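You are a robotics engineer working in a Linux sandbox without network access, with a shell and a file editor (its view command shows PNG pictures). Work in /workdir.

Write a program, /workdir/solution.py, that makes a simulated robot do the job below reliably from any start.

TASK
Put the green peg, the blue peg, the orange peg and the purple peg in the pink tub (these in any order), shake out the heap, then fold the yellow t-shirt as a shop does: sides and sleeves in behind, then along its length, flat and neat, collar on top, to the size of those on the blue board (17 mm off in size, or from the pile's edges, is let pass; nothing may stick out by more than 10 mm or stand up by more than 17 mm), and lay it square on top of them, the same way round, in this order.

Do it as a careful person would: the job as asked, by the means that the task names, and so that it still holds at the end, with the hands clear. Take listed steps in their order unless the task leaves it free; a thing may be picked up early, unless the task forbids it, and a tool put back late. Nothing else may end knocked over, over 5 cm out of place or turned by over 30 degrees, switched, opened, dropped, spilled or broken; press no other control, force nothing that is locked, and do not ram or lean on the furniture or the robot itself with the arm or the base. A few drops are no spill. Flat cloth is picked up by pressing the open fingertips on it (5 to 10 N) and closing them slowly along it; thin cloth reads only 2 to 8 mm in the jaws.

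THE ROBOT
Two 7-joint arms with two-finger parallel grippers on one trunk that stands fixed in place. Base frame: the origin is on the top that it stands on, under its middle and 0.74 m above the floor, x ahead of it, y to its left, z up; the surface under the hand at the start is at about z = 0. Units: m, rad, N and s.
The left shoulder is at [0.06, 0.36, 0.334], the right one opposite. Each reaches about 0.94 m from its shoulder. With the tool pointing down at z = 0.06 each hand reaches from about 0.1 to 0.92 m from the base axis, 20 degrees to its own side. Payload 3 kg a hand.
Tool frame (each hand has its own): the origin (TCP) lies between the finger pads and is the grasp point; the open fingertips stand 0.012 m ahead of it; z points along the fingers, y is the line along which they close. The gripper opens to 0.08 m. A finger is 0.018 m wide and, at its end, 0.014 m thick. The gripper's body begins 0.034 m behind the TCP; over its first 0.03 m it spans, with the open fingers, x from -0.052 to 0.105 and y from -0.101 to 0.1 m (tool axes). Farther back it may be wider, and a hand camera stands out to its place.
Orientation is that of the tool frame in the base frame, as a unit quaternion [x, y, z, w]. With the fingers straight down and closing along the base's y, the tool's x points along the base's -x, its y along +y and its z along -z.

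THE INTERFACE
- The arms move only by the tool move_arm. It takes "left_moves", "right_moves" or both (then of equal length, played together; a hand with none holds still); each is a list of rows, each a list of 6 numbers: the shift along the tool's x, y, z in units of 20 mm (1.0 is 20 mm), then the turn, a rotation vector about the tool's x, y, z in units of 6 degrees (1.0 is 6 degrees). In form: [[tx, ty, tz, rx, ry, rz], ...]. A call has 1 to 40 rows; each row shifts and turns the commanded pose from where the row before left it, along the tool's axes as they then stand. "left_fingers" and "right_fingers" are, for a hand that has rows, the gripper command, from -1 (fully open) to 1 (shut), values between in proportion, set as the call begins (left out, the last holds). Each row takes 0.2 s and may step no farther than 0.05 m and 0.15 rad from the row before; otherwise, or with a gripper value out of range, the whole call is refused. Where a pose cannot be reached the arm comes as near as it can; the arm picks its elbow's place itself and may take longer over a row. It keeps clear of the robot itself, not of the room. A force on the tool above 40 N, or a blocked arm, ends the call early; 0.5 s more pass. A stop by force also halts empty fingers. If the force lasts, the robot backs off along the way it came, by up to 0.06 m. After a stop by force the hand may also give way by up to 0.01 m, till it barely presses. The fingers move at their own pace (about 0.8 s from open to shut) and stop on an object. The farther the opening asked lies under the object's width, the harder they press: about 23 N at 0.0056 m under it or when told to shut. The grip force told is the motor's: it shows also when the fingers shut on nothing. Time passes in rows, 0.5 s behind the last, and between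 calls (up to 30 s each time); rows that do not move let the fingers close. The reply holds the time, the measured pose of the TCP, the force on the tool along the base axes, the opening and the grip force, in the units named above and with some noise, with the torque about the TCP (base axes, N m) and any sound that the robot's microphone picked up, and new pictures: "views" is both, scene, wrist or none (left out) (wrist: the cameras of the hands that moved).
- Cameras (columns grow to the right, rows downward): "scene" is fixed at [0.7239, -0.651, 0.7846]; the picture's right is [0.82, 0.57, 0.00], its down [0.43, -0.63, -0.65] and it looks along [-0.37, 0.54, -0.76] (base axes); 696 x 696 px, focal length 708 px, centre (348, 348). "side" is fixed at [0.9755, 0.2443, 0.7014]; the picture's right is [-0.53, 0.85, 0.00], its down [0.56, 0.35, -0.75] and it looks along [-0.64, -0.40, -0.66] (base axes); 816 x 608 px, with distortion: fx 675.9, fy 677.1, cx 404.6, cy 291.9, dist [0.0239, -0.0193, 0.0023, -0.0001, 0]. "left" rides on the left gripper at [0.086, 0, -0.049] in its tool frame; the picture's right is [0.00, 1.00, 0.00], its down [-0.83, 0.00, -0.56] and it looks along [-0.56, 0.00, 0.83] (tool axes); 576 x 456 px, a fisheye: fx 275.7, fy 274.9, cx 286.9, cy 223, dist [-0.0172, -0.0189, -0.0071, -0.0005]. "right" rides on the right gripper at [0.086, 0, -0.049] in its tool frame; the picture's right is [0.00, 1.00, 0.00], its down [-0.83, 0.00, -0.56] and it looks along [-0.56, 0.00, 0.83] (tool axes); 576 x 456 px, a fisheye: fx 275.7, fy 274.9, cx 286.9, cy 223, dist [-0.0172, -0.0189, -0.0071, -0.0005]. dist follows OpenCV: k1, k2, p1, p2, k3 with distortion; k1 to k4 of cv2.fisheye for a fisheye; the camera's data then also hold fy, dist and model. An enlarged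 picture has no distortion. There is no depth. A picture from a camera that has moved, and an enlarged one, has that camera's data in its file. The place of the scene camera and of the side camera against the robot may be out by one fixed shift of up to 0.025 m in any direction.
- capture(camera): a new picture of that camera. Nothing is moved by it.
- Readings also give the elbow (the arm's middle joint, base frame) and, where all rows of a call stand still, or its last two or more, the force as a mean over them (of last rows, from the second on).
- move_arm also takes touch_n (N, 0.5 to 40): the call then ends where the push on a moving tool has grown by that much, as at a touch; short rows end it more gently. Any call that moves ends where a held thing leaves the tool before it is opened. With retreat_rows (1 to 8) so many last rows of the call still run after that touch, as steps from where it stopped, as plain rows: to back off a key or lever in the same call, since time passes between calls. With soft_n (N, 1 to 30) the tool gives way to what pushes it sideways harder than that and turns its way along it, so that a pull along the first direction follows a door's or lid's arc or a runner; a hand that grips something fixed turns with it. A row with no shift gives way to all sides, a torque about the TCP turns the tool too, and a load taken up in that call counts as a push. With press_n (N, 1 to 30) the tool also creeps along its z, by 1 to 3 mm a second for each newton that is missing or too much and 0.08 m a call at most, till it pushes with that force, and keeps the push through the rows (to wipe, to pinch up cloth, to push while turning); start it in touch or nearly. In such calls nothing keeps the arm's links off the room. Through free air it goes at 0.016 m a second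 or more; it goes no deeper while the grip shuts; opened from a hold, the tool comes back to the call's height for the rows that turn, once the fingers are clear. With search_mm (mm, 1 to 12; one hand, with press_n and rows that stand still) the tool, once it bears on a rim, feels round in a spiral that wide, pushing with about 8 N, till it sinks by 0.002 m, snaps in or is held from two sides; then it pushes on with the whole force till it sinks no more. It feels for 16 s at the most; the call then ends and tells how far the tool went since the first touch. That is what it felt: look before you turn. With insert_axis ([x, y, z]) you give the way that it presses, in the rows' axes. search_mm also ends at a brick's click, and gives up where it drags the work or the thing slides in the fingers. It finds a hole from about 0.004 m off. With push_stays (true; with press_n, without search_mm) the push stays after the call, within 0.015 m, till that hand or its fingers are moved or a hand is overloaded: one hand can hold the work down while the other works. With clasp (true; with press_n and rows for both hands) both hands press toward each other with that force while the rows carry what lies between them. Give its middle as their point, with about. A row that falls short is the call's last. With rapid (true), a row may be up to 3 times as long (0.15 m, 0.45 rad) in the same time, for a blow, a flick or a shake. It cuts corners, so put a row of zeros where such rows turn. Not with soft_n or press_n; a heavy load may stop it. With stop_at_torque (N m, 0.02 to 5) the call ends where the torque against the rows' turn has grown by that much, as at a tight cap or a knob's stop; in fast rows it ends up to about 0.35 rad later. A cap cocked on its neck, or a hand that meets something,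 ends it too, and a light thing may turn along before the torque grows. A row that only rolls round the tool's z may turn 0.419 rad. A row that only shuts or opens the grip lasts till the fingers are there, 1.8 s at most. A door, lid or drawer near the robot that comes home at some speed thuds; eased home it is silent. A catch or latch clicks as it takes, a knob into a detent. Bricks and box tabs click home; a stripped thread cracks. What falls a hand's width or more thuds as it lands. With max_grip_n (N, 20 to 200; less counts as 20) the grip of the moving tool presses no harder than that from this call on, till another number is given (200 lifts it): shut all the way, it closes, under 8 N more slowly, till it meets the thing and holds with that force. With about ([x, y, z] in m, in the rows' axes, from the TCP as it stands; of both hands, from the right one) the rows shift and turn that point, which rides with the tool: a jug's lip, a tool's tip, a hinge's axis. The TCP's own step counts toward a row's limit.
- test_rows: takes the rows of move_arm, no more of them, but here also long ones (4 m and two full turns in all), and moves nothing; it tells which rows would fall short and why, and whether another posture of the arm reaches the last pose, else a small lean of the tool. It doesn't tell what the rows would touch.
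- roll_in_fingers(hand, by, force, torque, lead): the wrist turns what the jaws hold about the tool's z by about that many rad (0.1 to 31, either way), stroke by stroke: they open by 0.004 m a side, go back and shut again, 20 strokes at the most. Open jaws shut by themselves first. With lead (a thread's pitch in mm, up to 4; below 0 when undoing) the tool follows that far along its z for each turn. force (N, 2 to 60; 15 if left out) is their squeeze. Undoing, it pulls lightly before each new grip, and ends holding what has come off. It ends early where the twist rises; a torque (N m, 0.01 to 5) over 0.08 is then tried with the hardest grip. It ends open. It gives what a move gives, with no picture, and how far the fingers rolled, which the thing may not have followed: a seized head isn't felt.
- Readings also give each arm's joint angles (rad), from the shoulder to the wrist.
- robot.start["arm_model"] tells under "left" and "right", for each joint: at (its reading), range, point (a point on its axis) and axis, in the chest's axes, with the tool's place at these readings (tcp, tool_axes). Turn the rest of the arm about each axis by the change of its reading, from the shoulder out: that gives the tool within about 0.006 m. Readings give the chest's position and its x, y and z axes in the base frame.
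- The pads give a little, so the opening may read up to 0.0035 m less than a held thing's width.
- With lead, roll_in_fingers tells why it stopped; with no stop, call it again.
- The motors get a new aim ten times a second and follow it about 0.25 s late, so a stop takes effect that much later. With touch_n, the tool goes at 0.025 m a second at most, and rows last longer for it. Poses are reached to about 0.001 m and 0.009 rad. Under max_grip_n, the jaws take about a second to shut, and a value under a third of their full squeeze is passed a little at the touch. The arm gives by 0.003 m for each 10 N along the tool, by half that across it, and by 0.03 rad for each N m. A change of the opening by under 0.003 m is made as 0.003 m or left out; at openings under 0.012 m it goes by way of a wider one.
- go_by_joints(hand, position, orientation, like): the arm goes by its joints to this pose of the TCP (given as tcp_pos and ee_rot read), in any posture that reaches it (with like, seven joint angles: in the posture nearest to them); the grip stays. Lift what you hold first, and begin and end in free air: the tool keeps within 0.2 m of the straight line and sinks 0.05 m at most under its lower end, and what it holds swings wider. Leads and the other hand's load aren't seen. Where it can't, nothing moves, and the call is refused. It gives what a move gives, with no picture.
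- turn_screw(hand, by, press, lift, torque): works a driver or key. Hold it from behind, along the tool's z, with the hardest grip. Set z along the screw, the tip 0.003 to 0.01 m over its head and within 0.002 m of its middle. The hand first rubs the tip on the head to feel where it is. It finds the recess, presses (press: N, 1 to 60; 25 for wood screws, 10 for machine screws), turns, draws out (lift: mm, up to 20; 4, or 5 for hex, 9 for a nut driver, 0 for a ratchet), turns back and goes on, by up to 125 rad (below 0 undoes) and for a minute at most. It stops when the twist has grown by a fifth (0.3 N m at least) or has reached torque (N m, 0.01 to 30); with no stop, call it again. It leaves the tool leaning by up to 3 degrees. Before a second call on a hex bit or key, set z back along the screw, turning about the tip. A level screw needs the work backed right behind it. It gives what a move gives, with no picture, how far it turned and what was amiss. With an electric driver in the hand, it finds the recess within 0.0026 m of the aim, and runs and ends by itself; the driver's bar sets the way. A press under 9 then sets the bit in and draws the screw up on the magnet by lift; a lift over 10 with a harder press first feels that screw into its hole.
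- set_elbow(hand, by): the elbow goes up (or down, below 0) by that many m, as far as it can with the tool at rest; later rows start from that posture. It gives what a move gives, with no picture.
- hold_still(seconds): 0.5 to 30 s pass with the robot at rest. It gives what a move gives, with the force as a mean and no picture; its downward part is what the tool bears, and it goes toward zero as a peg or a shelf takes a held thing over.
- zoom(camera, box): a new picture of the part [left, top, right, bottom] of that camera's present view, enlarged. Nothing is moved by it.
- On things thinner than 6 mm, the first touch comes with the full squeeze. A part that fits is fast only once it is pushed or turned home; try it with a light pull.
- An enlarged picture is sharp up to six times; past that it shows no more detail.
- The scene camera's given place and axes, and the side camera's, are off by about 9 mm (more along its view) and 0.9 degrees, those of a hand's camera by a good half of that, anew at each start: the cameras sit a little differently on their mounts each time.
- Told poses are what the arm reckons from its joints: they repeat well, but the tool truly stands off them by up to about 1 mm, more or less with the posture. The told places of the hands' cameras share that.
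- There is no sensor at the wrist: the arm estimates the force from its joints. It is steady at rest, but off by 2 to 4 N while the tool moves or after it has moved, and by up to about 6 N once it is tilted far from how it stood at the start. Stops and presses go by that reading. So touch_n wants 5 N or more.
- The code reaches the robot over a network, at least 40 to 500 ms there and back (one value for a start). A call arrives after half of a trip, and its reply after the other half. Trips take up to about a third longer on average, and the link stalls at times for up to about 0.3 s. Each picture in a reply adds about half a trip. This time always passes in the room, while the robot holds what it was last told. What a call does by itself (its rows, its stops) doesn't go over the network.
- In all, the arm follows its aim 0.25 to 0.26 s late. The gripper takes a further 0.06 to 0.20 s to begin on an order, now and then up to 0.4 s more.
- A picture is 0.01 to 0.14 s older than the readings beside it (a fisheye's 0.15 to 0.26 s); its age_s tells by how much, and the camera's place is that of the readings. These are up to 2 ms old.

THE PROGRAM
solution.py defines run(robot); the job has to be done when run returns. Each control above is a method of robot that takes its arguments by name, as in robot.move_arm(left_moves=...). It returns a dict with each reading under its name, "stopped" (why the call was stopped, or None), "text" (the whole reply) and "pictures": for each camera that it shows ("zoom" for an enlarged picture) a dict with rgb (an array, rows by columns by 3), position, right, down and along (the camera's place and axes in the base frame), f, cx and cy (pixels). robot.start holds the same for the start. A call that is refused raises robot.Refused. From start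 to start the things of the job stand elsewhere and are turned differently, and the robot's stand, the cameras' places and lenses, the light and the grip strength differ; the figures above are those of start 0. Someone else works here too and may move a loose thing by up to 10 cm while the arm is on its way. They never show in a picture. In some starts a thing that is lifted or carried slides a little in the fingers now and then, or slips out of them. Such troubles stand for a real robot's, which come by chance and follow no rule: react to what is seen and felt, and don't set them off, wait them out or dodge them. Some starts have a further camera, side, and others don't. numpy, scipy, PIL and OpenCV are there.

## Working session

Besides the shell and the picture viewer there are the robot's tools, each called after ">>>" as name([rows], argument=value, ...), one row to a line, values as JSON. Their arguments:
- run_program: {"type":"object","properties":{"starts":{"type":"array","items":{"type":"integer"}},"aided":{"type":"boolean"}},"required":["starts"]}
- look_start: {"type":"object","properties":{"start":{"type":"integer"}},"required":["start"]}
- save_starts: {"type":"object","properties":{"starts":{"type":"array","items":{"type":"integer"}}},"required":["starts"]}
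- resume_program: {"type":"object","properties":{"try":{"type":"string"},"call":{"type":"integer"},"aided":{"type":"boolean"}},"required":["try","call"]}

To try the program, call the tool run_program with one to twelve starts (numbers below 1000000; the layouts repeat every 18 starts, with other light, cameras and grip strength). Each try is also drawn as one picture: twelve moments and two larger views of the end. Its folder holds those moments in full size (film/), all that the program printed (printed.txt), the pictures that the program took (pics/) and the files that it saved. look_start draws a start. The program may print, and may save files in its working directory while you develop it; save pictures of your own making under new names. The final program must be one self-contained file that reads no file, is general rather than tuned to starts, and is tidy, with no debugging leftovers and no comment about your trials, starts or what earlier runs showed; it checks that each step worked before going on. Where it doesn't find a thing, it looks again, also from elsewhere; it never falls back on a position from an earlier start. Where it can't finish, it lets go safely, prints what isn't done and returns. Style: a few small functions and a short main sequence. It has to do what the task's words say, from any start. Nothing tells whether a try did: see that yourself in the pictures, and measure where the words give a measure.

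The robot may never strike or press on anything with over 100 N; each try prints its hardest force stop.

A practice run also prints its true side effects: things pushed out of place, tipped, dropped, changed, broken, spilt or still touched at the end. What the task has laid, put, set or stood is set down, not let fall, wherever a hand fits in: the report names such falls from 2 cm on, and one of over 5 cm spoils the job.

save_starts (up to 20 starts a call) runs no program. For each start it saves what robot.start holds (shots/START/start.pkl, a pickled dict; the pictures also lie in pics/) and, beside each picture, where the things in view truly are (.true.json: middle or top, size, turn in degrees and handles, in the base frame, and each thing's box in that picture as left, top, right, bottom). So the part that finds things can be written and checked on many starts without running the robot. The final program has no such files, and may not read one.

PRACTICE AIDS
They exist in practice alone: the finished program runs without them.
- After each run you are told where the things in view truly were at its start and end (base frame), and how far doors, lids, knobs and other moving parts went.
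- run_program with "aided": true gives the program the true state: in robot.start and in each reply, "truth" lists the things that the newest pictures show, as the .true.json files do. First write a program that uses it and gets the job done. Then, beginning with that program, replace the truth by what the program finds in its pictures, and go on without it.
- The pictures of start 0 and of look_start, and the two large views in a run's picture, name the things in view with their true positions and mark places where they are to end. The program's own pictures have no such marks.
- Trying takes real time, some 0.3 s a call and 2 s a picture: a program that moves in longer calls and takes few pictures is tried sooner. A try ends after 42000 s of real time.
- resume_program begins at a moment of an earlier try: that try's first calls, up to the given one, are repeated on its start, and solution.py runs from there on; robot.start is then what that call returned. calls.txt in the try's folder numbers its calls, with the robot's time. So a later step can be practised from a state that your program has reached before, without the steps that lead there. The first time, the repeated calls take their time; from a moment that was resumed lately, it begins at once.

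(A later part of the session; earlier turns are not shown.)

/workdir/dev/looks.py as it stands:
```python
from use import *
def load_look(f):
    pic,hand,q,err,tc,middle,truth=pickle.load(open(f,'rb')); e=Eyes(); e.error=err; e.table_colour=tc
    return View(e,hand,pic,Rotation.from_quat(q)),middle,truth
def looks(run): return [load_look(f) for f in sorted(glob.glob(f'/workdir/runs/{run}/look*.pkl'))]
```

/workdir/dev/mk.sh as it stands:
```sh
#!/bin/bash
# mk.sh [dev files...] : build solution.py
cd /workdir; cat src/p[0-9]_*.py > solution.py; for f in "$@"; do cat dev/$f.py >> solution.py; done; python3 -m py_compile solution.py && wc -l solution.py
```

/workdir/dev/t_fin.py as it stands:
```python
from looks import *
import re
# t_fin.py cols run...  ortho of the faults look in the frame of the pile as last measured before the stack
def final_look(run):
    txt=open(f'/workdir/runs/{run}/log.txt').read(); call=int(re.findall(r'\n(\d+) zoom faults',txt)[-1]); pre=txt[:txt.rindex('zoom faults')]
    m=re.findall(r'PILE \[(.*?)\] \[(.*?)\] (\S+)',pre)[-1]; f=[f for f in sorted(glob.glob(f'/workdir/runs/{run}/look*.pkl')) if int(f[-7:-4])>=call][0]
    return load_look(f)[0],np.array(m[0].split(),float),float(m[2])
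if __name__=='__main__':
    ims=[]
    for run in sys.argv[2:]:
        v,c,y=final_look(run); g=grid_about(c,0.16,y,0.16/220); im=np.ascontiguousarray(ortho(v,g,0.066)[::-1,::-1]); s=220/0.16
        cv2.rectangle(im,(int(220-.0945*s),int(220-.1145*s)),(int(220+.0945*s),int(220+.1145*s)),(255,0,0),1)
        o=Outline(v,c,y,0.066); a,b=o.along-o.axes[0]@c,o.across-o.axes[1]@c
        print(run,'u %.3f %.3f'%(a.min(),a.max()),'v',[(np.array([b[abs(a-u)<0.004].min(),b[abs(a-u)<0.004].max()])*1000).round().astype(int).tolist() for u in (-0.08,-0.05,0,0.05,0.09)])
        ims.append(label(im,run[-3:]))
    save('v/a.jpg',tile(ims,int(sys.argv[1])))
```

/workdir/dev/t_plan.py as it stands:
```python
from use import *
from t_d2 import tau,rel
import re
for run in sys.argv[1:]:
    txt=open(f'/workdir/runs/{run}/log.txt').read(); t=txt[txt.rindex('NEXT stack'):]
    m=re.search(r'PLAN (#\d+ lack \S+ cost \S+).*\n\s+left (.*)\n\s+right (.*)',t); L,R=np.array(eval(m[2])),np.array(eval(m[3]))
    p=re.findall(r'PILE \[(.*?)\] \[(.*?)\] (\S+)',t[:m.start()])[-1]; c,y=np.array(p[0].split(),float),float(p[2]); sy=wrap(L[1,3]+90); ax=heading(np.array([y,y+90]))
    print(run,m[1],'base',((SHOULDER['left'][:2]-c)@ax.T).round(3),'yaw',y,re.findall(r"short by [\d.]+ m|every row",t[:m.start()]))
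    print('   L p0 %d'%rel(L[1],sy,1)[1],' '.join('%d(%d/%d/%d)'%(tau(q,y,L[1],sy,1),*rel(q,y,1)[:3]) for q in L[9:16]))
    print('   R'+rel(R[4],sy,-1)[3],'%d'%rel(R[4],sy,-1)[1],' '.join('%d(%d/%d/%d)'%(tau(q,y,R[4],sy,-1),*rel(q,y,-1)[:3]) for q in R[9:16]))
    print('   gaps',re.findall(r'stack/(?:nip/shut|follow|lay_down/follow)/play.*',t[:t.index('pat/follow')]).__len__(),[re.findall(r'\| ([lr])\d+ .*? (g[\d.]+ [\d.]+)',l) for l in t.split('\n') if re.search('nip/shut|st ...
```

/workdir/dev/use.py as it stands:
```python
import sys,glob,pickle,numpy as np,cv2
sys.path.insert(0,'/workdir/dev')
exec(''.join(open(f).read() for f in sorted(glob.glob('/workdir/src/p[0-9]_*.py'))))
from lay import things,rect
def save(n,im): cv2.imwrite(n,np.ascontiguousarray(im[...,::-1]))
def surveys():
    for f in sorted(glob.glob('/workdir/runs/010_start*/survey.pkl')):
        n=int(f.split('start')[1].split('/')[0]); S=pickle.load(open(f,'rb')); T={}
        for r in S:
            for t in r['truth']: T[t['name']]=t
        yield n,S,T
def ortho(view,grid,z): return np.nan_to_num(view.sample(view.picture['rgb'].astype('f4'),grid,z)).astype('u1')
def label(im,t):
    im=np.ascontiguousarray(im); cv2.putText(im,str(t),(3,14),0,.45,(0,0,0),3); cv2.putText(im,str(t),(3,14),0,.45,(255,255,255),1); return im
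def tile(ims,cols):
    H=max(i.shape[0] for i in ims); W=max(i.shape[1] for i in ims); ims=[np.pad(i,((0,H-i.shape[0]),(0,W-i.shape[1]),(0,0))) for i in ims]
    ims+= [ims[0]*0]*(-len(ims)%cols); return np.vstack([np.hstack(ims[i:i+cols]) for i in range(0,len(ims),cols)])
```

```bash
cd /workdir/dev; grep -l "geo.pkl" *.py; ls -la ../runs/010_start108 ../runs/028_start289 ../runs/020_start209 | head -70; for f in $(grep -l "geo.pkl','wb" *.py); do echo "## $f"; cat $f; done; cat lay.py
```

```text
geo2.py
r0.py
t_hor.py
../runs/010_start108:
total 8592
drwxr-xr-x   2 agent agent    4096 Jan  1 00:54 .
drwxr-xr-x 143 agent agent    4096 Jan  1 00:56 ..
-rw-r--r--   1 agent agent      88 Jan  1  1970 calls.txt
-rw-r--r--   1 agent agent  865259 Jan  1  1970 film.png
-rw-r--r--   1 agent agent       0 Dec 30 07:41 printed.txt
-rw-r--r--   1 agent agent    9708 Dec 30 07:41 solution.py
-rw-r--r--   1 agent agent 7902691 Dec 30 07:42 survey.pkl

../runs/020_start209:
total 11060
drwxr-xr-x   2 agent agent    4096 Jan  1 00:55 .
drwxr-xr-x 143 agent agent    4096 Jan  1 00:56 ..
-rw-r--r--   1 agent agent    2369 Jan  1  1970 calls.txt
-rw-r--r--   1 agent agent 1201787 Jan  1  1970 film.png
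-rw-r--r--   1 agent agent   41084 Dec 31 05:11 log.txt
-rw-r--r--   1 agent agent  996654 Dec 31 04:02 look045.pkl
-rw-r--r--   1 agent agent  996654 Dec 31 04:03 look047.pkl
-rw-r--r--   1 agent agent  996654 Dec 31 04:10 look055.pkl
-rw-r--r--   1 agent agent  996654 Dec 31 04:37 look068.pkl
-rw-r--r--   1 agent agent  996654 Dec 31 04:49 look078.pkl
-rw-r--r--   1 agent agent  996654 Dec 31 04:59 look086.pkl
-rw-r--r--   1 agent agent  996654 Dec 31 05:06 look095.pkl
-rw-r--r--   1 agent agent  996654 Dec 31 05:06 look097.pkl
-rw-r--r--   1 agent agent  996654 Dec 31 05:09 look108.pkl
-rw-r--r--   1 agent agent  996654 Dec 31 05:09 look110.pkl
-rw-r--r--   1 agent agent     114 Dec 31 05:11 printed.txt
-rw-r--r--   1 agent agent   63692 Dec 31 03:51 solution.py

../runs/028_start289:
total 10092
drwxr-xr-x   2 agent agent    4096 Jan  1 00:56 .
drwxr-xr-x 143 agent agent    4096 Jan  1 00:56 ..
-rw-r--r--   1 agent agent    2420 Jan  1  1970 calls.txt
-rw-r--r--   1 agent agent 1211038 Jan  1  1970 film.png
-rw-r--r--   1 agent agent   33450 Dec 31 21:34 log.txt
-rw-r--r--   1 agent agent  996256 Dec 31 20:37 look042.pkl
-rw-r--r--   1 agent agent  996256 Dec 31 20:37 look045.pkl
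-rw-r--r--   1 agent agent  996256 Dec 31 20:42 look053.pkl
-rw-r--r--   1 agent agent  996256 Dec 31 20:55 look066.pkl
-rw-r--r--   1 agent agent  996256 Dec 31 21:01 look076.pkl
-rw-r--r--   1 agent agent  996256 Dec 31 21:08 look086.pkl
-rw-r--r--   1 agent agent  996256 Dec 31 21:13 look095.pkl
-rw-r--r--   1 agent agent  996256 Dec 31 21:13 look097.pkl
-rw-r--r--   1 agent agent  996256 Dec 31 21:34 look122.pkl
-rw-r--r--   1 agent agent      26 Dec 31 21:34 printed.txt
-rw-r--r--   1 agent agent   71128 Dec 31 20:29 solution.py
## t_hor.py
from use import *
SV={n%18:S for n,S,T in surveys()}
for f in sorted(glob.glob('/workdir/runs/019_start*/survey.pkl')): SV.setdefault(int(f.split('start')[1].split('/')[0])%18,pickle.load(open(f,'rb')))
print(sorted(SV))
G={}
for n,S in sorted(SV.items()):
    e=Eyes(); V=[e.view(r,h) for r in S for h in HANDS]; pile=Pile(V); tab=Table(V,pile); G[n]=(pile.middle,pile.yaw,pile.size,tab.room,tab.height)
pickle.dump(G,open('geo.pkl','wb'))
import json,glob,numpy as np,cv2,pickle
def things(n):
    d={}
    for f in glob.glob(f'/workdir/shots/{n}/pics/*.true.json'):
        for t in json.load(open(f))['things']: d[t['name']]=t
    for f in glob.glob('/workdir/runs/004_start*/survey.pkl'):
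        if int(f.split('start')[1].split('/')[0])%18==n:
            for r in pickle.load(open(f,'rb')):
                for t in r['truth']: d[t['name']]=t
    return d
def rect(t):
    a=np.radians(t['yaw']); e=np.array([np.cos(a),np.sin(a)]); f=np.array([-e[1],e[0]]); c=np.array(t['centre'][:2]); s=t['size']
    return np.array([c+e*s[0]/2*i+f*s[1]/2*j for i,j in((1,1),(1,-1),(-1,-1),(-1,1))])
if __name__=='__main__':
    uv=lambda p:np.array([p[...,0]+p[...,1],p[...,1]-p[...,0]]).T/2**.5
    for n in range(18):
        T=things(n); s=f'{n:2d}'
        if n==5: continue
        for k in('pink tub','washing basin','laundry board'):
            if k not in T: s+=f' | {k[-5:]} ?'; continue
            q=uv(rect(T[k])); two=q[np.argsort(q[:,1])][(slice(0,2) if k[0]=='l' else slice(2,4))]; two=two[np.argsort(two[:,0])]
            s+=f" | {k[-5:]} "+' '.join(f'({a:.3f},{b:.3f})' for a,b in two)
        print(s)
```

```bash
cd /workdir/dev; export OMP_NUM_THREADS=1; sed -i "s/tab.room,tab.height)/tab.room.astype('f4'),tab.height.astype('f4'))/" t_hor.py; python3 t_hor.py; ls -la geo.pkl; python3 t_d4.py show=2 289 293 299 300 302 303 13 16 8 0 2 4 9
```

```text
[0, 1, 2, 3, 4, 5, 6, 7, 8, 9, 10, 11, 12, 13, 14, 16]
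-rw-r--r-- 1 agent agent 35434364 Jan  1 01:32 geo.pkl
289 16 plans 5 s base [0.055 0.196]
   lack 0.003 cost   54 apart  48/60 Lo -42 33(-3/-10/-26) 33(-3/-10/-26) 33(-3/-10/-35) 11(-13/-37/-54) -3(8/-47/22) 6(3/-37/38) 13(2/-29/33)  Ri 43 30/0 34/17 25/16
   lack 0.006 cost   81 apart  45/58 Lo -42 33(-2/-10/-26) 33(-2/-10/-26) 31(-3/-12/-33) 7(-18/-40/-39) -2(6/-46/25) 7(7/-37/39) 17(4/-26/34)  Ro 23 36/0 43/15 30/17Traceback (most recent call last):
  File "/workdir/dev/t_d4.py", line 11, in <module>
    if n>17: strip,pile,tab=real(n)
                            ~~~~^^^
  File "/workdir/dev/t_d4.py", line 3, in real
    run=glob.glob(f'/workdir/runs/02[89]_start{start}')[0]; txt=open(run+'/log.txt').read(); pre=txt[:txt.rindex('NEXT stack')]; call=int(re.findall(r'\n(\d+) zoom',pre)[-1])
                                                                                                      ~~~~~~~~~~^^^^^^^^^^^^^^
ValueError: substring not found
```

```bash
cd /workdir/dev; export OMP_NUM_THREADS=1; sed -i "s#run=glob.glob(f'/workdir/runs/02\[89\]_start{start}')\[0\]#run=[r for r in sorted(glob.glob(f'/workdir/runs/0*_start{start}')) if 'NEXT stack' in open(r+'/log.txt').read()][0]#" t_d4.py; python3 t_d4.py show=3 289 293 299 300 302 303 13 16 8 0 2 4 9
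```

```text
289 16 plans 5 s base [0.055 0.196]
   lack 0.003 cost   54 apart  48/60 Lo -42 33(-3/-10/-26) 33(-3/-10/-26) 33(-3/-10/-35) 11(-13/-37/-54) -3(8/-47/22) 6(3/-37/38) 13(2/-29/33)  Ri 43 30/0 34/17 25/16
   lack 0.006 cost   81 apart  45/58 Lo -42 33(-2/-10/-26) 33(-2/-10/-26) 31(-3/-12/-33) 7(-18/-40/-39) -2(6/-46/25) 7(7/-37/39) 17(4/-26/34)  Ro 23 36/0 43/15 30/17
   lack 0.004 cost   76 apart  47/60 Lo -43 33(-3/-10/-26) 33(-3/-10/-26) 33(-3/-10/-37) 11(-15/-37/-53) -3(8/-47/23) 7(7/-37/41) 18(5/-26/36)  Ri 38 22/0 39/18 23/17
293 8 plans 2 s base [-0.393 -0.222]
   lack 0.000 cost   12 apart  1/44 Lo -42 31(-3/-9/30) 31(-3/-9/30) 31(-3/-9/30) 24(-3/-16/28) 21(-3/-20/27) 23(2/-19/28) 21(0/-20/27)  Ro 23 36/0 29/10 23/26
   lack 0.000 cost   13 apart  1/46 Lo -42 33(-3/-9/-29) 33(-3/-10/-29) 33(-3/-10/-29) 25(-3/-17/-7) 25(-2/-16/11) 25(1/-17/29) 21(0/-20/27)  Ro 23 36/0 28/9 20/25
   lack 0.000 cost   19 apart  1/44 Lo -42 31(-3/-9/30) 31(-3/-9/30) 31(-3/-9/30) 24(-3/-16/28) 20(-3/-21/27) 17(-2/-24/27) 17(-2/-23/27)  Ro 23 50/0 44/9 34/22
299 16 plans 5 s base [0.093 0.2  ]
   lack 0.003 cost   42 apart  39/53 Lo -43 34(-3/-10/-30) 34(-3/-10/-30) 34(-3/-10/-32) 13(-3/-30/-29) 2(-3/-41/-15) -3(12/-51/45) 6(1/-37/36)  Ri 43 30/0 30/10 26/12
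   lack 0.000 cost   71 apart  39/53 Lo -43 33(-3/-10/5) 33(-3/-10/-8) 20(-8/-25/-23) -9(-2/-52/29) -3(-6/-45/38) 1(1/-41/28) 5(-3/-37/29)  Ro 22 39/-14 49/-37 23/-8
   lack 0.005 cost   74 apart  41/53 Lo -42 33(-3/-10/-30) 33(-3/-10/-30) 33(-3/-10/-30) 8(-10/-36/-21) 0(-7/-43/-1) -2(10/-48/40) 8(3/-35/37)  Ro 22 37/0 34/11 33/19
300 8 plans 3 s base [-0.024  0.233]
   lack 0.000 cost   31 apart  1/45 Lo -42 26(-8/-14/28) 17(-16/-19/37) 15(-16/-21/42) 17(-7/-22/36) 20(-3/-21/29) 21(1/-20/28) 21(1/-20/28)  Ro 23 36/0 31/9 21/23
   lack 0.000 cost   35 apart  1/47 Lo -42 26(-9/-13/30) 17(-17/-18/43) 17(-15/-18/48) 17(-6/-22/36) 19(-3/-22/27) 17(-1/-24/26) 17(-1/-24/26)  Ro 23 50/0 44/9 34/23
   lack 0.000 cost   35 apart  1/45 Lo -43 26(-9/-13/31) 18(-17/-18/45) 18(-16/-17/48) 19(-6/-20/40) 20(-2/-21/37) 22(3/-22/37) 23(4/-21/36)  Ri 37 20/4 15/8 12/18
302 16 plans 5 s base [0.032 0.212]
   lack 0.006 cost   65 Lbody  28/56 Lo -43 36(-4/-7/-20) 34(-3/-8/-15) 22(1/-20/-26) 3(-14/-43/-32) 3(2/-40/19) 14(4/-30/35) 21(1/-21/27)  Ro 23 36/0 47/14 28/20
   lack 0.006 cost   70 Lbody  29/53 Lo -43 37(-4/-6/-21) 35(-3/-7/-17) 21(0/-21/-25) 2(-7/-41/-22) 2(2/-41/16) 12(0/-30/29) 17(-2/-25/25)  Ro 24 49/0 53/11 34/20
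   lack 0.005 cost   58 Lbody  28/54 Lo -43 36(-4/-7/-20) 34(-3/-9/-15) 22(2/-19/-27) 4(-16/-42/-32) 1(3/-41/15) 13(4/-31/33) 18(2/-25/31)  Ri 43 30/0 34/15 23/21
303 16 plans 5 s base [0.071 0.223]
   lack 0.001 cost   42 apart  39/48 Lo -43 34(-3/-10/-30) 34(-3/-10/-30) 32(-3/-11/-32) 7(-7/-36/-11) 3(-2/-39/11) 7(2/-36/28) 14(-3/-28/25)  Ro 24 49/0 48/10 35/17
   lack 0.003 cost   51 apart  39/51 Lo -42 33(-3/-10/-30) 33(-3/-10/-30) 33(-3/-10/-30) 9(-10/-34/-18) 1(-2/-40/11) 8(7/-35/34) 16(0/-26/29)  Ro 23 36/0 37/11 29/23
   lack 0.001 cost   32 apart  42/52 Lo -43 34(-3/-10/-30) 34(-3/-10/-30) 34(-3/-10/-31) 14(-16/-33/-34) 2(2/-40/15) 8(1/-35/33) 16(1/-27/29)  Ri 43 30/0 34/13 22/16
13 16 plans 6 s base [0.07  0.201]
   lack 0.001 cost   46 apart  48/60 Lo -42 33(-3/-10/-30) 33(-3/-10/-30) 33(-4/-10/-36) 17(-13/-32/-64) -4(6/-48/26) 4(1/-39/38) 9(0/-33/33)  Ri 43 30/0 34/19 25/12
   lack 0.003 cost   67 apart  50/63 Lo -42 33(-3/-10/-29) 33(-3/-10/-28) 33(-4/-10/-31) 17(-16/-33/-62) -3(4/-47/26) 4(1/-39/38) 16(0/-26/38)  Ri 36 23/0 35/20 26/10
   lack 0.005 cost   92 apart  44/56 Lo -42 33(-3/-10/-30) 33(-3/-10/-30) 31(-3/-11/-33) 9(-21/-38/-35) -4(3/-46/21) 2(7/-42/40) 13(4/-30/35)  Ro 23 36/0 40/14 33/16
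16 16 plans 5 s base [0.058 0.221]
   lack 0.001 cost   34 apart  44/55 Lo -43 34(-3/-10/-30) 34(-3/-10/-30) 33(-3/-10/-32) 14(-18/-34/-40) 3(2/-40/17) 11(3/-32/33) 18(1/-24/29)  Ri 43 30/0 34/15 22/19
   lack 0.001 cost   50 apart  47/59 Lo -43 34(-3/-10/-30) 34(-3/-10/-30) 33(-3/-10/-32) 14(-20/-35/-43) 3(0/-39/19) 12(5/-32/40) 19(4/-25/35)  Ri 35 24/0 35/18 20/17
   lack 0.000 cost   68 apart  35/45 Lo -43 27(-10/-14/17) 16(-14/-24/19) 5(-20/-33/32) 1(-11/-38/40) 7(-5/-34/36) 13(1/-29/32) 17(1/-25/30)  Ri 43 34/-4 29/3 20/19
8 8 plans 3 s base [-0.007  0.235]
   lack 0.000 cost   31 apart  1/47 Lo -43 27(-11/-12/27) 16(-20/-19/39) 15(-19/-18/50) 19(-8/-20/45) 19(-3/-22/31) 21(0/-21/28) 21(0/-21/28)  Ro 23 35/5 30/8 22/23
   lack 0.000 cost   40 Rreach 30/48 Lo -43 26(-11/-13/30) 16(-20/-20/38) 15(-19/-19/48) 17(-8/-22/41) 17(-4/-24/28) 16(-2/-25/26) 17(-2/-25/25)  Ro 23 46/9 44/10 34/23
   lack 0.007 cost  250 Lhead  1/49 Li -28 15(-8/-11/11) 6(-22/-19/11) -4(-11/-29/36) -3(3/-32/33) -5(11/-36/29) 0(21/-31/23) -3(21/-35/22)  Ro 23 40/7 32/-13 20/15
0 8 plans 2 s base [-0.079  0.218]
   lack 0.000 cost   14 apart  1/45 Lo -43 24(-14/-12/50) 24(-14/-12/52) 29(-5/-11/51) 24(-4/-17/35) 21(-3/-21/28) 21(0/-22/28) 21(0/-21/28)  Ro 23 36/0 29/9 21/23
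   lack 0.000 cost   20 apart  1/47 Lo -43 24(-13/-11/58) 24(-13/-11/57) 30(-5/-10/52) 25(-3/-17/35) 20(-3/-21/29) 16(-3/-26/27) 16(-3/-25/27)  Ro 23 50/0 44/9 34/23
   lack 0.000 cost   21 apart  1/44 Lo -43 24(-14/-12/51) 24(-13/-12/53) 29(-5/-11/50) 23(-4/-18/33) 21(-2/-21/36) 19(3/-24/37) 20(3/-24/36)  Ri 35 24/0 18/7 13/18
2 4 plans 1 s base [-0.053  0.221]
   lack 0.000 cost   22 apart  1/48 Lo -43 18(-20/-14/56) 18(-19/-13/61) 29(-6/-10/63) 23(-4/-18/42) 20(-3/-21/26) 21(-1/-22/26) 21(-1/-21/27)  Ro 23 36/0 29/9 22/22
   lack 0.000 cost   29 apart  1/49 Lo -43 18(-20/-14/54) 18(-19/-13/60) 29(-6/-10/63) 23(-4/-18/41) 20(-3/-22/25) 16(-3/-26/24) 16(-3/-26/24)  Ro 23 50/0 44/9 34/23
   lack 0.002 cost   85 apart  39/49 Lo -43 31(-1/-11/-29) 27(-2/-16/-32) 5(4/-35/-37) 2(3/-40/-7) 12(5/-31/20) 20(0/-22/27) 19(0/-23/27)  Ro 23 36/0 54/12 21/23
4 8 plans 2 s base [0.011 0.257]
   lack 0.000 cost   26 apart  1/44 Lo -42 29(-6/-11/28) 21(-12/-18/29) 17(-15/-21/33) 16(-8/-24/30) 20(-3/-22/27) 21(1/-21/28) 21(1/-21/28)  Ro 23 34/5 29/9 21/23
   lack 0.000 cost   33 apart  1/45 Lo -42 29(-6/-11/28) 21(-13/-17/31) 17(-16/-20/34) 16(-8/-24/30) 19(-3/-22/26) 17(-2/-25/26) 17(-2/-25/25)  Ro 23 48/8 44/10 34/23
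   lack 0.007 cost  236 Lhead  1/51 Li -28 17(-5/-9/18) 9(-17/-17/9) 2(-11/-22/34) 0(1/-29/34) 3(10/-26/25) 2(18/-29/24) 0(20/-31/22)  Ro 23 53/15 46/-12 36/16
9 8 plans 2 s base [-0.073  0.2  ]
   lack 0.000 cost   29 apart  1/48 Lo -42 15(-21/-12/71) 16(-22/-12/65) 28(-5/-11/59) 22(-2/-19/40) 19(-2/-22/25) 21(0/-21/27) 21(0/-21/27)  Ro 23 36/0 27/10 21/20
   lack 0.000 cost   34 apart  1/51 Lo -42 15(-21/-11/73) 15(-21/-11/73) 29(-6/-10/59) 23(-3/-17/42) 20(-3/-21/29) 16(-3/-25/26) 16(-3/-26/25)  Ro 23 50/0 44/9 34/21
   lack 0.000 cost   35 apart  1/49 Lo -43 16(-22/-11/67) 17(-23/-12/64) 28(-6/-10/59) 23(-3/-18/41) 21(-2/-21/38) 20(1/-23/38) 20(2/-23/37)  Ri 36 23/1 17/8 13/18
```

```bash
cd /workdir/dev; export OMP_NUM_THREADS=1; time python3 dry.py 5 11 8 2>&1 | cut -c1-260; cd ..; dev/mk.sh log; cp -r src dev/src_v12
```

```text
5 
   !! 43 ['stack', 'push_pile', 'shove'] left (np.float64(-0.041), 'head', 8, [0.57, 0.65, 0.01, 72.32, 20.0, 0.0])
   !! 44 ['stack', 'push_pile', 'shove'] left (np.float64(-0.041), 'head', 0, [0.55, 0.58, 0.02, 72.32, 20.0, 0.0])
   fold_shirt #1 lack 0.000 cost 8 t 1.7 {'l': [(-90, 44, 0), (-83, -11, 4), (-90, 10, 15)], 'r': [(90, -37, 0), (90, -24, 0), (90, -60, 0)]}
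   !! 61 ['put_pile_back', 'push_pile', 'shove'] left (np.float64(-0.041), 'head', 8, [0.48, 0.36, 0.01, -107.68, 20.0, 0.0])
   !! 62 ['put_pile_back', 'push_pile', 'shove'] left (np.float64(-0.041), 'head', 0, [0.5, 0.42, 0.02, -107.68, 20.0, 0.0])
   calls 64 time 213
8 
   fold_shirt #1 lack 0.000 cost 33 t 2.9 {'l': [(-50, 44, 0), (-50, -12, 0), (-50, 10, -15)], 'r': [(130, -37, 0), (130, -24, 0), (130, -60, 0)]}
   calls 53 time 184
11 
   fold_shirt #1 lack 0.000 cost 31 t 6.3 {'l': [(-40, 44, 0), (-40, -16, 0), (-40, 10, 15)], 'r': [(-40, 52, 0), (-40, 43, 0), (-40, 74, 0)]}
   !! 50 ['ready', 'go', 'travel'] right (np.float64(-0.039), 'reach', 19, [0.33, 0.26, 0.16, 12.86, 48.05, -13.33])
   calls 54 time 188
1397 solution.py
real	0m34.880s
user	0m34.973s
sys	0m0.286s
```

>>> run_program(starts=[311,317,319,322,323,314])

```text
start 311: the program ran to its end; ended at 377 s after 133 calls; force stops 0; side effects: none; picture: runs/031_start311/film.png
truly, at the start (base frame, m): green peg middle [0.662, 0.051, 0.009], turned -7.0 degrees; tub top [0.366, -0.13, 0.004], turned 103.0 degrees; blue peg middle [0.653, 0.137, 0.009], turned 80.0 degrees; orange peg middle [0.647, 0.281, 0.009], turned 115.0 degrees; purple peg middle [0.489, 0.083, 0.009], turned 91.0 degrees; yellow t-shirt middle [0.194, -0.167, 0.032], its own corners (two of the hem, then the upper outer ends) [[0.274, -0.162, 0.001], [0.201, -0.17, 0.001], [0.144, -0.068, 0.001], [0.25, -0.244, 0.001]], the middle of its top edge [0.11, -0.145, 0.005], 21% lying open; washing basin middle [0.584, -0.163, 0.03], turned 97.0 degrees; pink tub middle [0.366, -0.13, 0.028], turned 103.0 degrees
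truly, at the end (base frame, m): green peg middle [0.379, -0.111, 0.013], turned -32.0 degrees; tub top [0.366, -0.13, 0.004], turned 103.0 degrees; blue peg middle [0.359, -0.142, 0.013], turned 148.0 degrees; orange peg middle [0.347, -0.121, 0.03], turned 58.0 degrees; purple peg middle [0.378, -0.139, 0.03], turned 59.0 degrees; yellow t-shirt middle [0.548, 0.569, 0.061], its own corners (two of the hem, then the upper outer ends) [[0.436, 0.553, 0.054], [0.475, 0.642, 0.055], [0.523, 0.59, 0.056], [0.523, 0.591, 0.072]], the middle of its top edge [0.443, 0.603, 0.051], 29% lying open; folded white t-shirt middle [0.544, 0.57, 0.039], turned 73.0 degrees; folded red t-shirt middle [0.546, 0.566, 0.018], turned 71.0 degrees; laundry board middle [0.545, 0.566, 0.004], turned 72.0 degrees
Done.
calls 133 real 1604

start 317: the program ran to its end; ended at 382 s after 138 calls; force stops 0; side effects: none; picture: runs/031_start317/film.png
truly, at the start (base frame, m): green peg middle [0.618, 0.0, 0.009], turned 135.0 degrees; tub top [0.564, -0.328, 0.004], turned 144.0 degrees; blue peg middle [0.539, 0.123, 0.009], turned 24.0 degrees; orange peg middle [0.481, -0.003, 0.009], turned -164.0 degrees; purple peg middle [0.523, -0.102, 0.009], turned 113.0 degrees; yellow t-shirt middle [0.49, -0.533, 0.032], its own corners (two of the hem, then the upper outer ends) [[0.514, -0.458, 0.001], [0.495, -0.528, 0.001], [0.38, -0.545, 0.001], [0.581, -0.509, 0.001]], the middle of its top edge [0.439, -0.604, 0.005], 21% lying open; pink tub middle [0.564, -0.328, 0.028], turned 144.0 degrees; washing basin middle [0.726, -0.218, 0.03], turned 136.0 degrees; folded white t-shirt middle [0.214, 0.203, 0.039], turned 161.0 degrees
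truly, at the end (base frame, m): green peg middle [0.563, -0.307, 0.013], turned -171.0 degrees; tub top [0.564, -0.328, 0.004], turned 144.0 degrees; blue peg middle [0.572, -0.334, 0.013], turned 9.0 degrees; orange peg middle [0.543, -0.327, 0.03], turned -80.0 degrees; purple peg middle [0.579, -0.323, 0.03], turned 99.0 degrees; yellow t-shirt middle [0.221, 0.221, 0.063], its own corners (two of the hem, then the upper outer ends) [[0.211, 0.127, 0.055], [0.15, 0.156, 0.055], [0.218, 0.175, 0.06], [0.163, 0.18, 0.067]], the middle of its top edge [0.206, 0.104, 0.051], 28% lying open; folded white t-shirt middle [0.214, 0.203, 0.039], turned 161.0 degrees; folded red t-shirt middle [0.216, 0.206, 0.018], turned 158.0 degrees; laundry board middle [0.218, 0.205, 0.004], turned 160.0 degrees
Not done: the job was broken off: a place is out of reach; the table isn't left in order: a place is out of reach.
calls 138 real 1623

start 319: the program ran to its end; ended at 362 s after 129 calls; force stops 0; side effects: none; picture: runs/031_start319/film.png
truly, at the start (base frame, m): green peg middle [0.635, 0.015, 0.009], turned 168.0 degrees; tub top [0.561, -0.334, 0.004], turned 138.0 degrees; blue peg middle [0.575, 0.07, 0.009], turned 82.0 degrees; orange peg middle [0.48, 0.144, 0.009], turned 126.0 degrees; purple peg middle [0.583, -0.033, 0.009], turned 155.0 degrees; yellow t-shirt middle [0.498, -0.54, 0.032], its own corners (two of the hem, then the upper outer ends) [[0.566, -0.501, 0.001], [0.505, -0.54, 0.001], [0.409, -0.474, 0.001], [0.581, -0.584, 0.001]], the middle of its top edge [0.412, -0.558, 0.005], 21% lying open; pink tub middle [0.561, -0.334, 0.028], turned 138.0 degrees; washing basin middle [0.726, -0.208, 0.03], turned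 139.0 degrees; folded white t-shirt middle [0.237, 0.233, 0.039], turned 161.0 degrees; folded red t-shirt middle [0.239, 0.235, 0.018], turned 158.0 degrees; laundry board middle [0.241, 0.234, 0.004], turned 160.0 degrees
truly, at the end (base frame, m): green peg middle [0.539, -0.334, 0.013], turned 90.0 degrees; tub top [0.561, -0.334, 0.004], turned 138.0 degrees; blue peg middle [0.577, -0.338, 0.013], turned 90.0 degrees; orange peg middle [0.56, -0.354, 0.03], turned -178.0 degrees; purple peg middle [0.562, -0.317, 0.03], turned -177.0 degrees; yellow t-shirt middle [0.244, 0.247, 0.061], its own corners (two of the hem, then the upper outer ends) [[0.265, 0.138, 0.054], [0.15, 0.189, 0.052], [0.252, 0.2, 0.055], [0.205, 0.231, 0.06]], the middle of its top edge [0.221, 0.131, 0.051], 30% lying open; pink tub middle [0.561, -0.334, 0.028], turned 138.0 degrees
Done.
calls 129 real 1484

start 322: the program ran to its end; ended at 360 s after 132 calls; force stops 0; side effects: none; picture: runs/031_start322/film.png
truly, at the start (base frame, m): green peg middle [0.611, 0.021, 0.009], turned 137.0 degrees; tub top [0.587, -0.328, 0.004], turned 129.0 degrees; blue peg middle [0.546, 0.09, 0.009], turned 153.0 degrees; orange peg middle [0.495, 0.165, 0.009], turned 122.0 degrees; purple peg middle [0.476, -0.064, 0.009], turned 123.0 degrees; yellow t-shirt middle [0.49, -0.551, 0.032], its own corners (two of the hem, then the upper outer ends) [[0.545, -0.494, 0.001], [0.497, -0.549, 0.001], [0.386, -0.511, 0.001], [0.583, -0.571, 0.001]], the middle of its top edge [0.413, -0.591, 0.005], 21% lying open; pink tub middle [0.587, -0.328, 0.028], turned 129.0 degrees; washing basin middle [0.749, -0.179, 0.03], turned 142.0 degrees
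truly, at the end (base frame, m): green peg middle [0.564, -0.321, 0.013], turned 84.0 degrees; tub top [0.587, -0.328, 0.004], turned 129.0 degrees; blue peg middle [0.599, -0.331, 0.013], turned 85.0 degrees; orange peg middle [0.584, -0.349, 0.03], turned 173.0 degrees; purple peg middle [0.59, -0.313, 0.03], turned 173.0 degrees; yellow t-shirt middle [0.241, 0.217, 0.062], its own corners (two of the hem, then the upper outer ends) [[0.23, 0.117, 0.053], [0.147, 0.185, 0.052], [0.204, 0.174, 0.058], [0.182, 0.189, 0.068]], the middle of its top edge [0.207, 0.105, 0.049], 29% lying open; pink tub middle [0.587, -0.328, 0.028], turned 129.0 degrees
Done.
calls 132 real 1538

start 323: the program ran to its end; ended at 540 s after 156 calls; force stops 1, the hardest at 48 N; side effects: ts shirt is still touched; picture: runs/031_start323/film.png
truly, at the start (base frame, m): green peg middle [0.629, 0.003, 0.009], turned 139.0 degrees; tub top [0.569, -0.323, 0.004], turned 146.0 degrees; blue peg middle [0.546, 0.092, 0.009], turned 144.0 degrees; orange peg middle [0.473, 0.163, 0.009], turned 125.0 degrees; purple peg middle [0.603, -0.031, 0.009], turned 139.0 degrees; yellow t-shirt middle [0.51, -0.549, 0.032], its own corners (two of the hem, then the upper outer ends) [[0.541, -0.476, 0.001], [0.516, -0.545, 0.001], [0.399, -0.549, 0.001], [0.604, -0.534, 0.001]], the middle of its top edge [0.452, -0.614, 0.005], 21% lying open; pink tub middle [0.569, -0.323, 0.028], turned 146.0 degrees; folded white t-shirt middle [0.202, 0.201, 0.039], turned 114.0 degrees
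truly, at the end (base frame, m): green peg middle [0.574, -0.343, 0.03], turned -170.0 degrees; tub top [0.569, -0.323, 0.004], turned 146.0 degrees; blue peg middle [0.549, -0.336, 0.013], turned 103.0 degrees; orange peg middle [0.583, -0.32, 0.013], turned 101.0 degrees; purple peg middle [0.565, -0.305, 0.03], turned -168.0 degrees; yellow t-shirt middle [0.21, 0.201, 0.063], its own corners (two of the hem, then the upper outer ends) [[0.154, 0.1, 0.057], [0.108, 0.221, 0.053], [0.157, 0.216, 0.067], [0.201, 0.178, 0.063]], the middle of its top edge [0.106, 0.159, 0.051], 29% lying open; pink tub middle [0.569, -0.323, 0.028], turned 146.0 degrees
Looking again: something is in the way of the green peg.
Looking again: something is in the way of the purple peg.
Not done: the shirt is 20 mm off the size of the others.
calls 156 real 2365

start 314: the program ran to its end; ended at 343 s after 115 calls; force stops 0; side effects: none; picture: runs/031_start314/film.png
truly, at the start (base frame, m): green peg middle [0.554, -0.034, 0.009], turned 163.0 degrees; tub top [0.528, -0.42, 0.004], turned 135.0 degrees; blue peg middle [0.456, 0.019, 0.009], turned 153.0 degrees; orange peg middle [0.405, 0.092, 0.009], turned -16.0 degrees; purple peg middle [0.406, -0.145, 0.009], turned 0.0 degrees; yellow t-shirt middle [0.463, -0.606, 0.032], its own corners (two of the hem, then the upper outer ends) [[0.517, -0.548, 0.001], [0.47, -0.604, 0.001], [0.359, -0.569, 0.001], [0.556, -0.624, 0.001]], the middle of its top edge [0.387, -0.648, 0.005], 21% lying open; pink tub middle [0.528, -0.42, 0.028], turned 135.0 degrees
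truly, at the end (base frame, m): green peg middle [0.527, -0.397, 0.013], turned -179.0 degrees; tub top [0.528, -0.42, 0.004], turned 135.0 degrees; blue peg middle [0.528, -0.434, 0.013], turned 180.0 degrees; orange peg middle [0.507, -0.42, 0.03], turned -93.0 degrees; purple peg middle [0.541, -0.419, 0.03], turned 90.0 degrees; yellow t-shirt middle [0.173, 0.161, 0.061], its own corners (two of the hem, then the upper outer ends) [[0.11, 0.062, 0.054], [0.066, 0.194, 0.059], [0.133, 0.147, 0.061], [0.106, 0.169, 0.066]], the middle of its top edge [0.07, 0.117, 0.051], 29% lying open; pink tub middle [0.528, -0.42, 0.028], turned 135.0 degrees
Not done: the shirt is 32 mm off the size of the others; the shirt lies 30 mm off the pile's edges.
calls 115 real 1421
```

```bash
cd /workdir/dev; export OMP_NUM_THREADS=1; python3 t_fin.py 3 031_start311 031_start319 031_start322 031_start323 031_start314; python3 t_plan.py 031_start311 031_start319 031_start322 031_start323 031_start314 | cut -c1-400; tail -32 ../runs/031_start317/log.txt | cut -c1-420
```

```text
031_start311 u -0.116 0.110 v [[-96, 98], [-100, 98], [-96, 96], [-90, 92], [-88, 88]]
031_start319 u -0.114 0.122 v [[-100, 82], [-102, 92], [-100, 94], [-90, 94], [-86, 88]]
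031_start322 u -0.122 0.112 v [[-102, 90], [-106, 90], [-100, 92], [-96, 86], [-96, 84]]
031_start323 u -0.116 0.114 v [[-96, 106], [-104, 108], [-98, 100], [-88, 94], [-88, 90]]
031_start314 u -0.116 0.112 v [[-96, 116], [-96, 124], [-86, 108], [-82, 92], [-80, 86]]
031_start311 #1 lack 0.000 cost 9 base [-0.396 -0.215] yaw -17.9 ['every row']
   L p0 -43 32(-3/-10/30) 32(-3/-10/30) 32(-3/-10/30) 25(-3/-17/29) 21(-3/-21/28) 21(-1/-21/28) 20(-1/-22/29)
   Ro 24 35(-3/60/0) 35(-3/60/0) 35(-3/60/0) 29(-3/53/10) 24(-3/48/17) 24(-5/48/23) 25(-5/49/23)
   gaps 8 [[('l', 'g0.0063 15.8')], [('l', 'g0.0063 15.6'), ('r', 'g0.0549 0.0')], [('r', 'g0.0088 2.8')], [('r', 'g0.0088 3.2')], [('r', 'g0.0088 3.5')], [('l', 'g0.0059 15.0'), ('r', 'g0.0059 21.4')], [('l', 'g0.0059 15.4'), ('r', 'g0.0059 20.9')], [('l', 'g0.0199 0.1'), ('r', 'g0.0199 0.0')]]
031_start319 #1 lack 0.000 cost 35 base [0.058 0.21 ] yaw 69.7 ['every row']
   L p0 -43 34(-3/-10/-31) 34(-3/-10/-32) 34(-3/-10/-43) 16(-7/-31/-66) 0(7/-44/22) 8(1/-35/35) 12(0/-31/32)
   Ri 43 30(-3/74/0) 30(-3/74/0) 32(-3/75/2) 35(-2/78/19) 35(-6/78/8) 23(-10/66/13) 19(-13/62/12)
   gaps 6 [[('l', 'g0.006 23.2')], [('l', 'g0.0057 21.9'), ('r', 'g0.0549 0.0')], [('r', 'g0.0057 30.7')], [('l', 'g0.0055 21.6'), ('r', 'g0.0055 30.3')], [('l', 'g0.0047 19.5'), ('r', 'g0.0052 30.2')], [('l', 'g0.0198 0.1'), ('r', 'g0.0203 0.1')]]
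031_start322 #1 lack 0.000 cost 35 base [0.059 0.22 ] yaw 65.7 ['every row']
   L p0 -42 32(-3/-10/-30) 32(-3/-10/-30) 33(-3/-10/-35) 18(-15/-31/-55) 2(4/-40/19) 10(3/-32/34) 15(2/-27/32)
   Ri 43 30(-3/74/0) 30(-3/74/0) 32(-3/75/1) 35(-1/78/20) 35(-7/78/6) 24(-8/67/17) 20(-9/63/16)
   gaps 6 [[('l', 'g0.0066 12.5')], [('l', 'g0.0063 12.6'), ('r', 'g0.0553 0.0')], [('r', 'g0.0066 14.2')], [('l', 'g0.0059 12.0'), ('r', 'g0.0063 13.6')], [('l', 'g0.0049 23.0'), ('r', 'g0.0063 12.7')], [('l', 'g0.0199 0.1'), ('r', 'g0.0203 0.0')]]
031_start323 #1 lack 0.000 cost 28 base [-0.072  0.201] yaw 22.2 ['every row']
   L p0 -44 15(-23/-12/72) 16(-24/-12/69) 30(-6/-10/61) 25(-3/-17/44) 21(-3/-22/27) 21(0/-22/27) 21(-1/-22/28)
   Ro 24 35(-3/60/0) 35(-3/60/0) 35(-3/60/0) 29(-3/53/10) 23(-3/47/18) 20(-4/44/23) 20(-4/44/23)
   gaps 6 [[('l', 'g0.0041 26.3')], [('l', 'g0.0039 25.8'), ('r', 'g0.0545 0.1')], [('r', 'g0.0041 26.2')], [('l', 'g0.0037 24.5'), ('r', 'g0.0039 25.1')], [('l', 'g0.0035 23.8'), ('r', 'g0.0039 25.8')], [('l', 'g0.0205 0.1'), ('r', 'g0.0198 0.0')]]
031_start314 #1 lack 0.000 cost 36 base [-0.008  0.234] yaw 25.7 ['every row']
   L p0 -42 26(-8/-14/26) 14(-16/-22/37) 14(-18/-20/48) 15(-6/-24/40) 18(-3/-23/30) 21(-1/-20/26) 22(-1/-19/26)
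   Ro 24 36(-3/60/4) 36(-2/60/3) 35(-3/60/0) 33(-4/57/4) 31(-3/55/13) 26(-5/50/21) 25(-4/49/21)
   gaps 6 [[('l', 'g0.0061 23.8')], [('l', 'g0.006 23.4'), ('r', 'g0.0547 0.1')], [('r', 'g0.0049 22.4')], [('l', 'g0.0058 23.1'), ('r', 'g0.0048 21.2')], [('l', 'g0.0056 23.1'), ('r', 'g0.0047 21.1')], [('l', 'g0.0196 0.1'), ('r', 'g0.0197 0.0')]]
       ['right hand out of reach, approached as far as the arm can: row 1 (row 1: the arm is stretched; short by 0.001 m and 0.07 rad)']
121 set_elbow go/travel/play/raise_elbows t=352.3 real=1555 
       ['right hand out of reach, approached as far as the arm can: row 1']
122 move_arm ready/go/travel/play t=353.5 real=1556  | l34 [0.3001, 0.6596, 0.3207] [0, 0, 0] F[0.1, 0.1, 0.8] g0.0799 0.0 el[-0.6, -0.5, -0.3, 2.6, -0.2, 1.1, -0.8] | r34 [0.323, 0.2708, 0.1678] [-14, 71, -15] F[-0.9, -1.3, 0.4] g0.0796 0.0 el[0.8, 1.4, 0.3, 0.5, 0.7, 2.0, 1.1]
       ['right hand out of reach, approached as far as the arm can: row 1 (row 1: the arm is stretched; short by 0.001 m and 0.052 rad)']
123 set_elbow go/travel/play/raise_elbows t=354.7 real=1557 
       ['right hand out of reach, approached as far as the arm can: row 1']
124 move_arm ready/go/follow/play t=355.7 real=1558  | l1 [0.3001, 0.6596, 0.3207] [0, 0, 0] F[-0.1, 0.1, 0.7] g0.0799 0.0 el[-0.6, -0.5, -0.3, 2.6, -0.2, 1.1, -0.8]
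125 go_by_joints approach/ready/go/untwist t=357.0 real=1559  left [0.3002, 0.6596, 0.3196] [-0.75, -0.496, -0.14, 2.597, -0.072, 1.038, -0.833]
126 move_arm ready/go/follow/play t=358.3 real=1560  | r2 [0.3225, 0.2705, 0.2498] [-14, 71, -15] F[-2.0, -2.8, -1.2] g0.0796 0.0 el[0.8, 1.2, 0.4, 0.7, 0.7, 2.0, 1.2]
127 go_by_joints approach/ready/go/untwist t=362.8 real=1563  right [0.3798, -0.5803, 0.3201] [-0.49, -0.48, -0.106, 2.585, -0.054, 1.035, -0.82]
128 move_arm ready/go/travel/play t=368.1 real=1567  | l22 [0.3001, 0.6595, 0.3199] [0, 0, 0] F[-1.1, 0.2, -0.1] g0.0799 0.0 el[-0.7, -0.5, -0.1, 2.6, -0.1, 1.0, -0.8] | r22 [0.2733, 0.1774, 0.1503] [160, 0, 0] F[-0.6, 0.7, 1.2] g0.0796 0.0 el[0.6, 0.4, 0.6, 2.1, -0.3, 0.7, -1.4]
129 test_rows plan_logged/approach/ready/shortfall t=None real=1567 
       ['every row is in reach']
   PLAN #1 lack 0.000 cost 23 cpu 0.2
       right [[0.274, 0.177, 0.15, 160, 0, 0], [0.274, 0.177, 0.07, 160, 0, 0], [0.233, 0.192, 0.07, 160, 0, 0], [0.192, 0.208, 0.07, 159, 0, 0], [0.15, 0.223, 0.07, 155, -7, 0], [0.292, 0.224, 0.07, 160, 1, 0], [0.25, 0.239, 0.07, 160, 0, 0], [0.209, 0.255, 0.07, 160, 0, 0], [0.168, 0.27, 0.07, 162, -21, 0]]
130 move_arm pat/follow/play t=373.8 real=1616  | r40 [0.1724, 0.2141, 0.1124] [158, -3, 0] F[1.1, 0.4, 1.0] g0.0796 0.1 el[0.8, 0.5, 0.6, 2.1, -0.4, 0.6, -1.1]
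       ['right hand out of reach, approached as far as the arm can: row 23 (row 23: the arm would meet the other arm; short by 0.022 m and 0.07 rad)']
131 move_arm pat/follow/play t=374.8 real=1617  | r39 [0.1725, 0.2141, 0.1125] [158, -3, 0] F[1.1, 0.5, 1.0] g0.0796 0.1 el[0.8, 0.5, 0.6, 2.1, -0.4, 0.6, -1.1]
       ['right hand out of reach, approached as far as the arm can: row 1 (row 1: the arm would meet the other arm; short by 0.031 m and 0.087 rad)']
132 move_arm let_go/follow/play t=375.8 real=1618  | r1 [0.1726, 0.2141, 0.1145] [158, -3, 0] F[0.3, 0.3, -0.1] g0.0796 0.1 el[0.8, 0.5, 0.6, 2.1, -0.4, 0.7, -1.1]
       ['right hand out of reach, approached as far as the arm can: row 1 (row 1: the arm would meet the other arm; short by 0.036 m and 0.0 rad)']
133 move_arm go/travel/play t=376.9 real=1619  | l24 [0.3002, 0.6595, 0.3199] [0, 0, 0] F[-1.0, 0.3, 0.0] g0.0799 0.0 el[-0.7, -0.5, -0.1, 2.6, -0.1, 1.0, -0.8] | r24 [0.1726, 0.2141, 0.1144] [158, -3, 0] F[0.4, 0.4, -0.1] g0.0796 0.1 el[0.8, 0.5, 0.6, 2.1, -0.4, 0.7, -1.1]
       ['right hand out of reach, approached as far as the arm can: row 1 (row 1: the arm would meet the other arm; short by 0.035 m and 0.0 rad)']
134 move_arm go/follow/play t=377.9 real=1619  | l1 [0.3002, 0.6595, 0.3199] [0, 0, 0] F[-0.8, 0.5, 0.1] g0.0799 0.1 el[-0.7, -0.5, -0.1, 2.6, -0.1, 1.0, -0.8]
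135 go_by_joints go/untwist t=379.0 real=1620  left [0.3002, 0.6595, 0.3199] [-0.749, -0.496, -0.138, 2.595, -0.079, 1.04, -0.833]
136 move_arm go/follow/play t=380.0 real=1621  | r3 [0.1725, 0.2139, 0.1186] [158, -3, 0] F[-0.2, 0.0, 1.5] g0.0796 0.0 el[0.8, 0.5, 0.6, 2.1, -0.4, 0.7, -1.1]
       ['right hand out of reach, approached as far as the arm can: row 1 (row 1: the arm would meet the other arm; short by 0.041 m and 0.0 rad)']
137 move_arm go/travel/play t=381.0 real=1622  | l24 [0.3002, 0.6595, 0.3199] [0, 0, 0] F[-0.8, 0.3, -0.1] g0.0799 0.1 el[-0.7, -0.5, -0.1, 2.6, -0.1, 1.0, -0.8] | r24 [0.1725, 0.214, 0.1185] [158, -3, 0] F[-0.2, 0.0, 1.5] g0.0796 0.0 el[0.8, 0.5, 0.6, 2.1, -0.4, 0.7, -1.1]
       ['right hand out of reach, approached as far as the arm can: row 1 (row 1: the arm would meet the other arm; short by 0.031 m and 0.0 rad)']
138 move_arm let_go/follow/play t=382.1 real=1623  | r1 [0.1725, 0.214, 0.1185] [158, -3, 0] F[-0.2, 0.0, 1.6] g0.0796 0.1 el[0.8, 0.5, 0.6, 2.1, -0.4, 0.7, -1.1]
       ['right hand out of reach, approached as far as the arm can: row 1 (row 1: the arm would meet the other arm; short by 0.031 m and 0.0 rad)']
```

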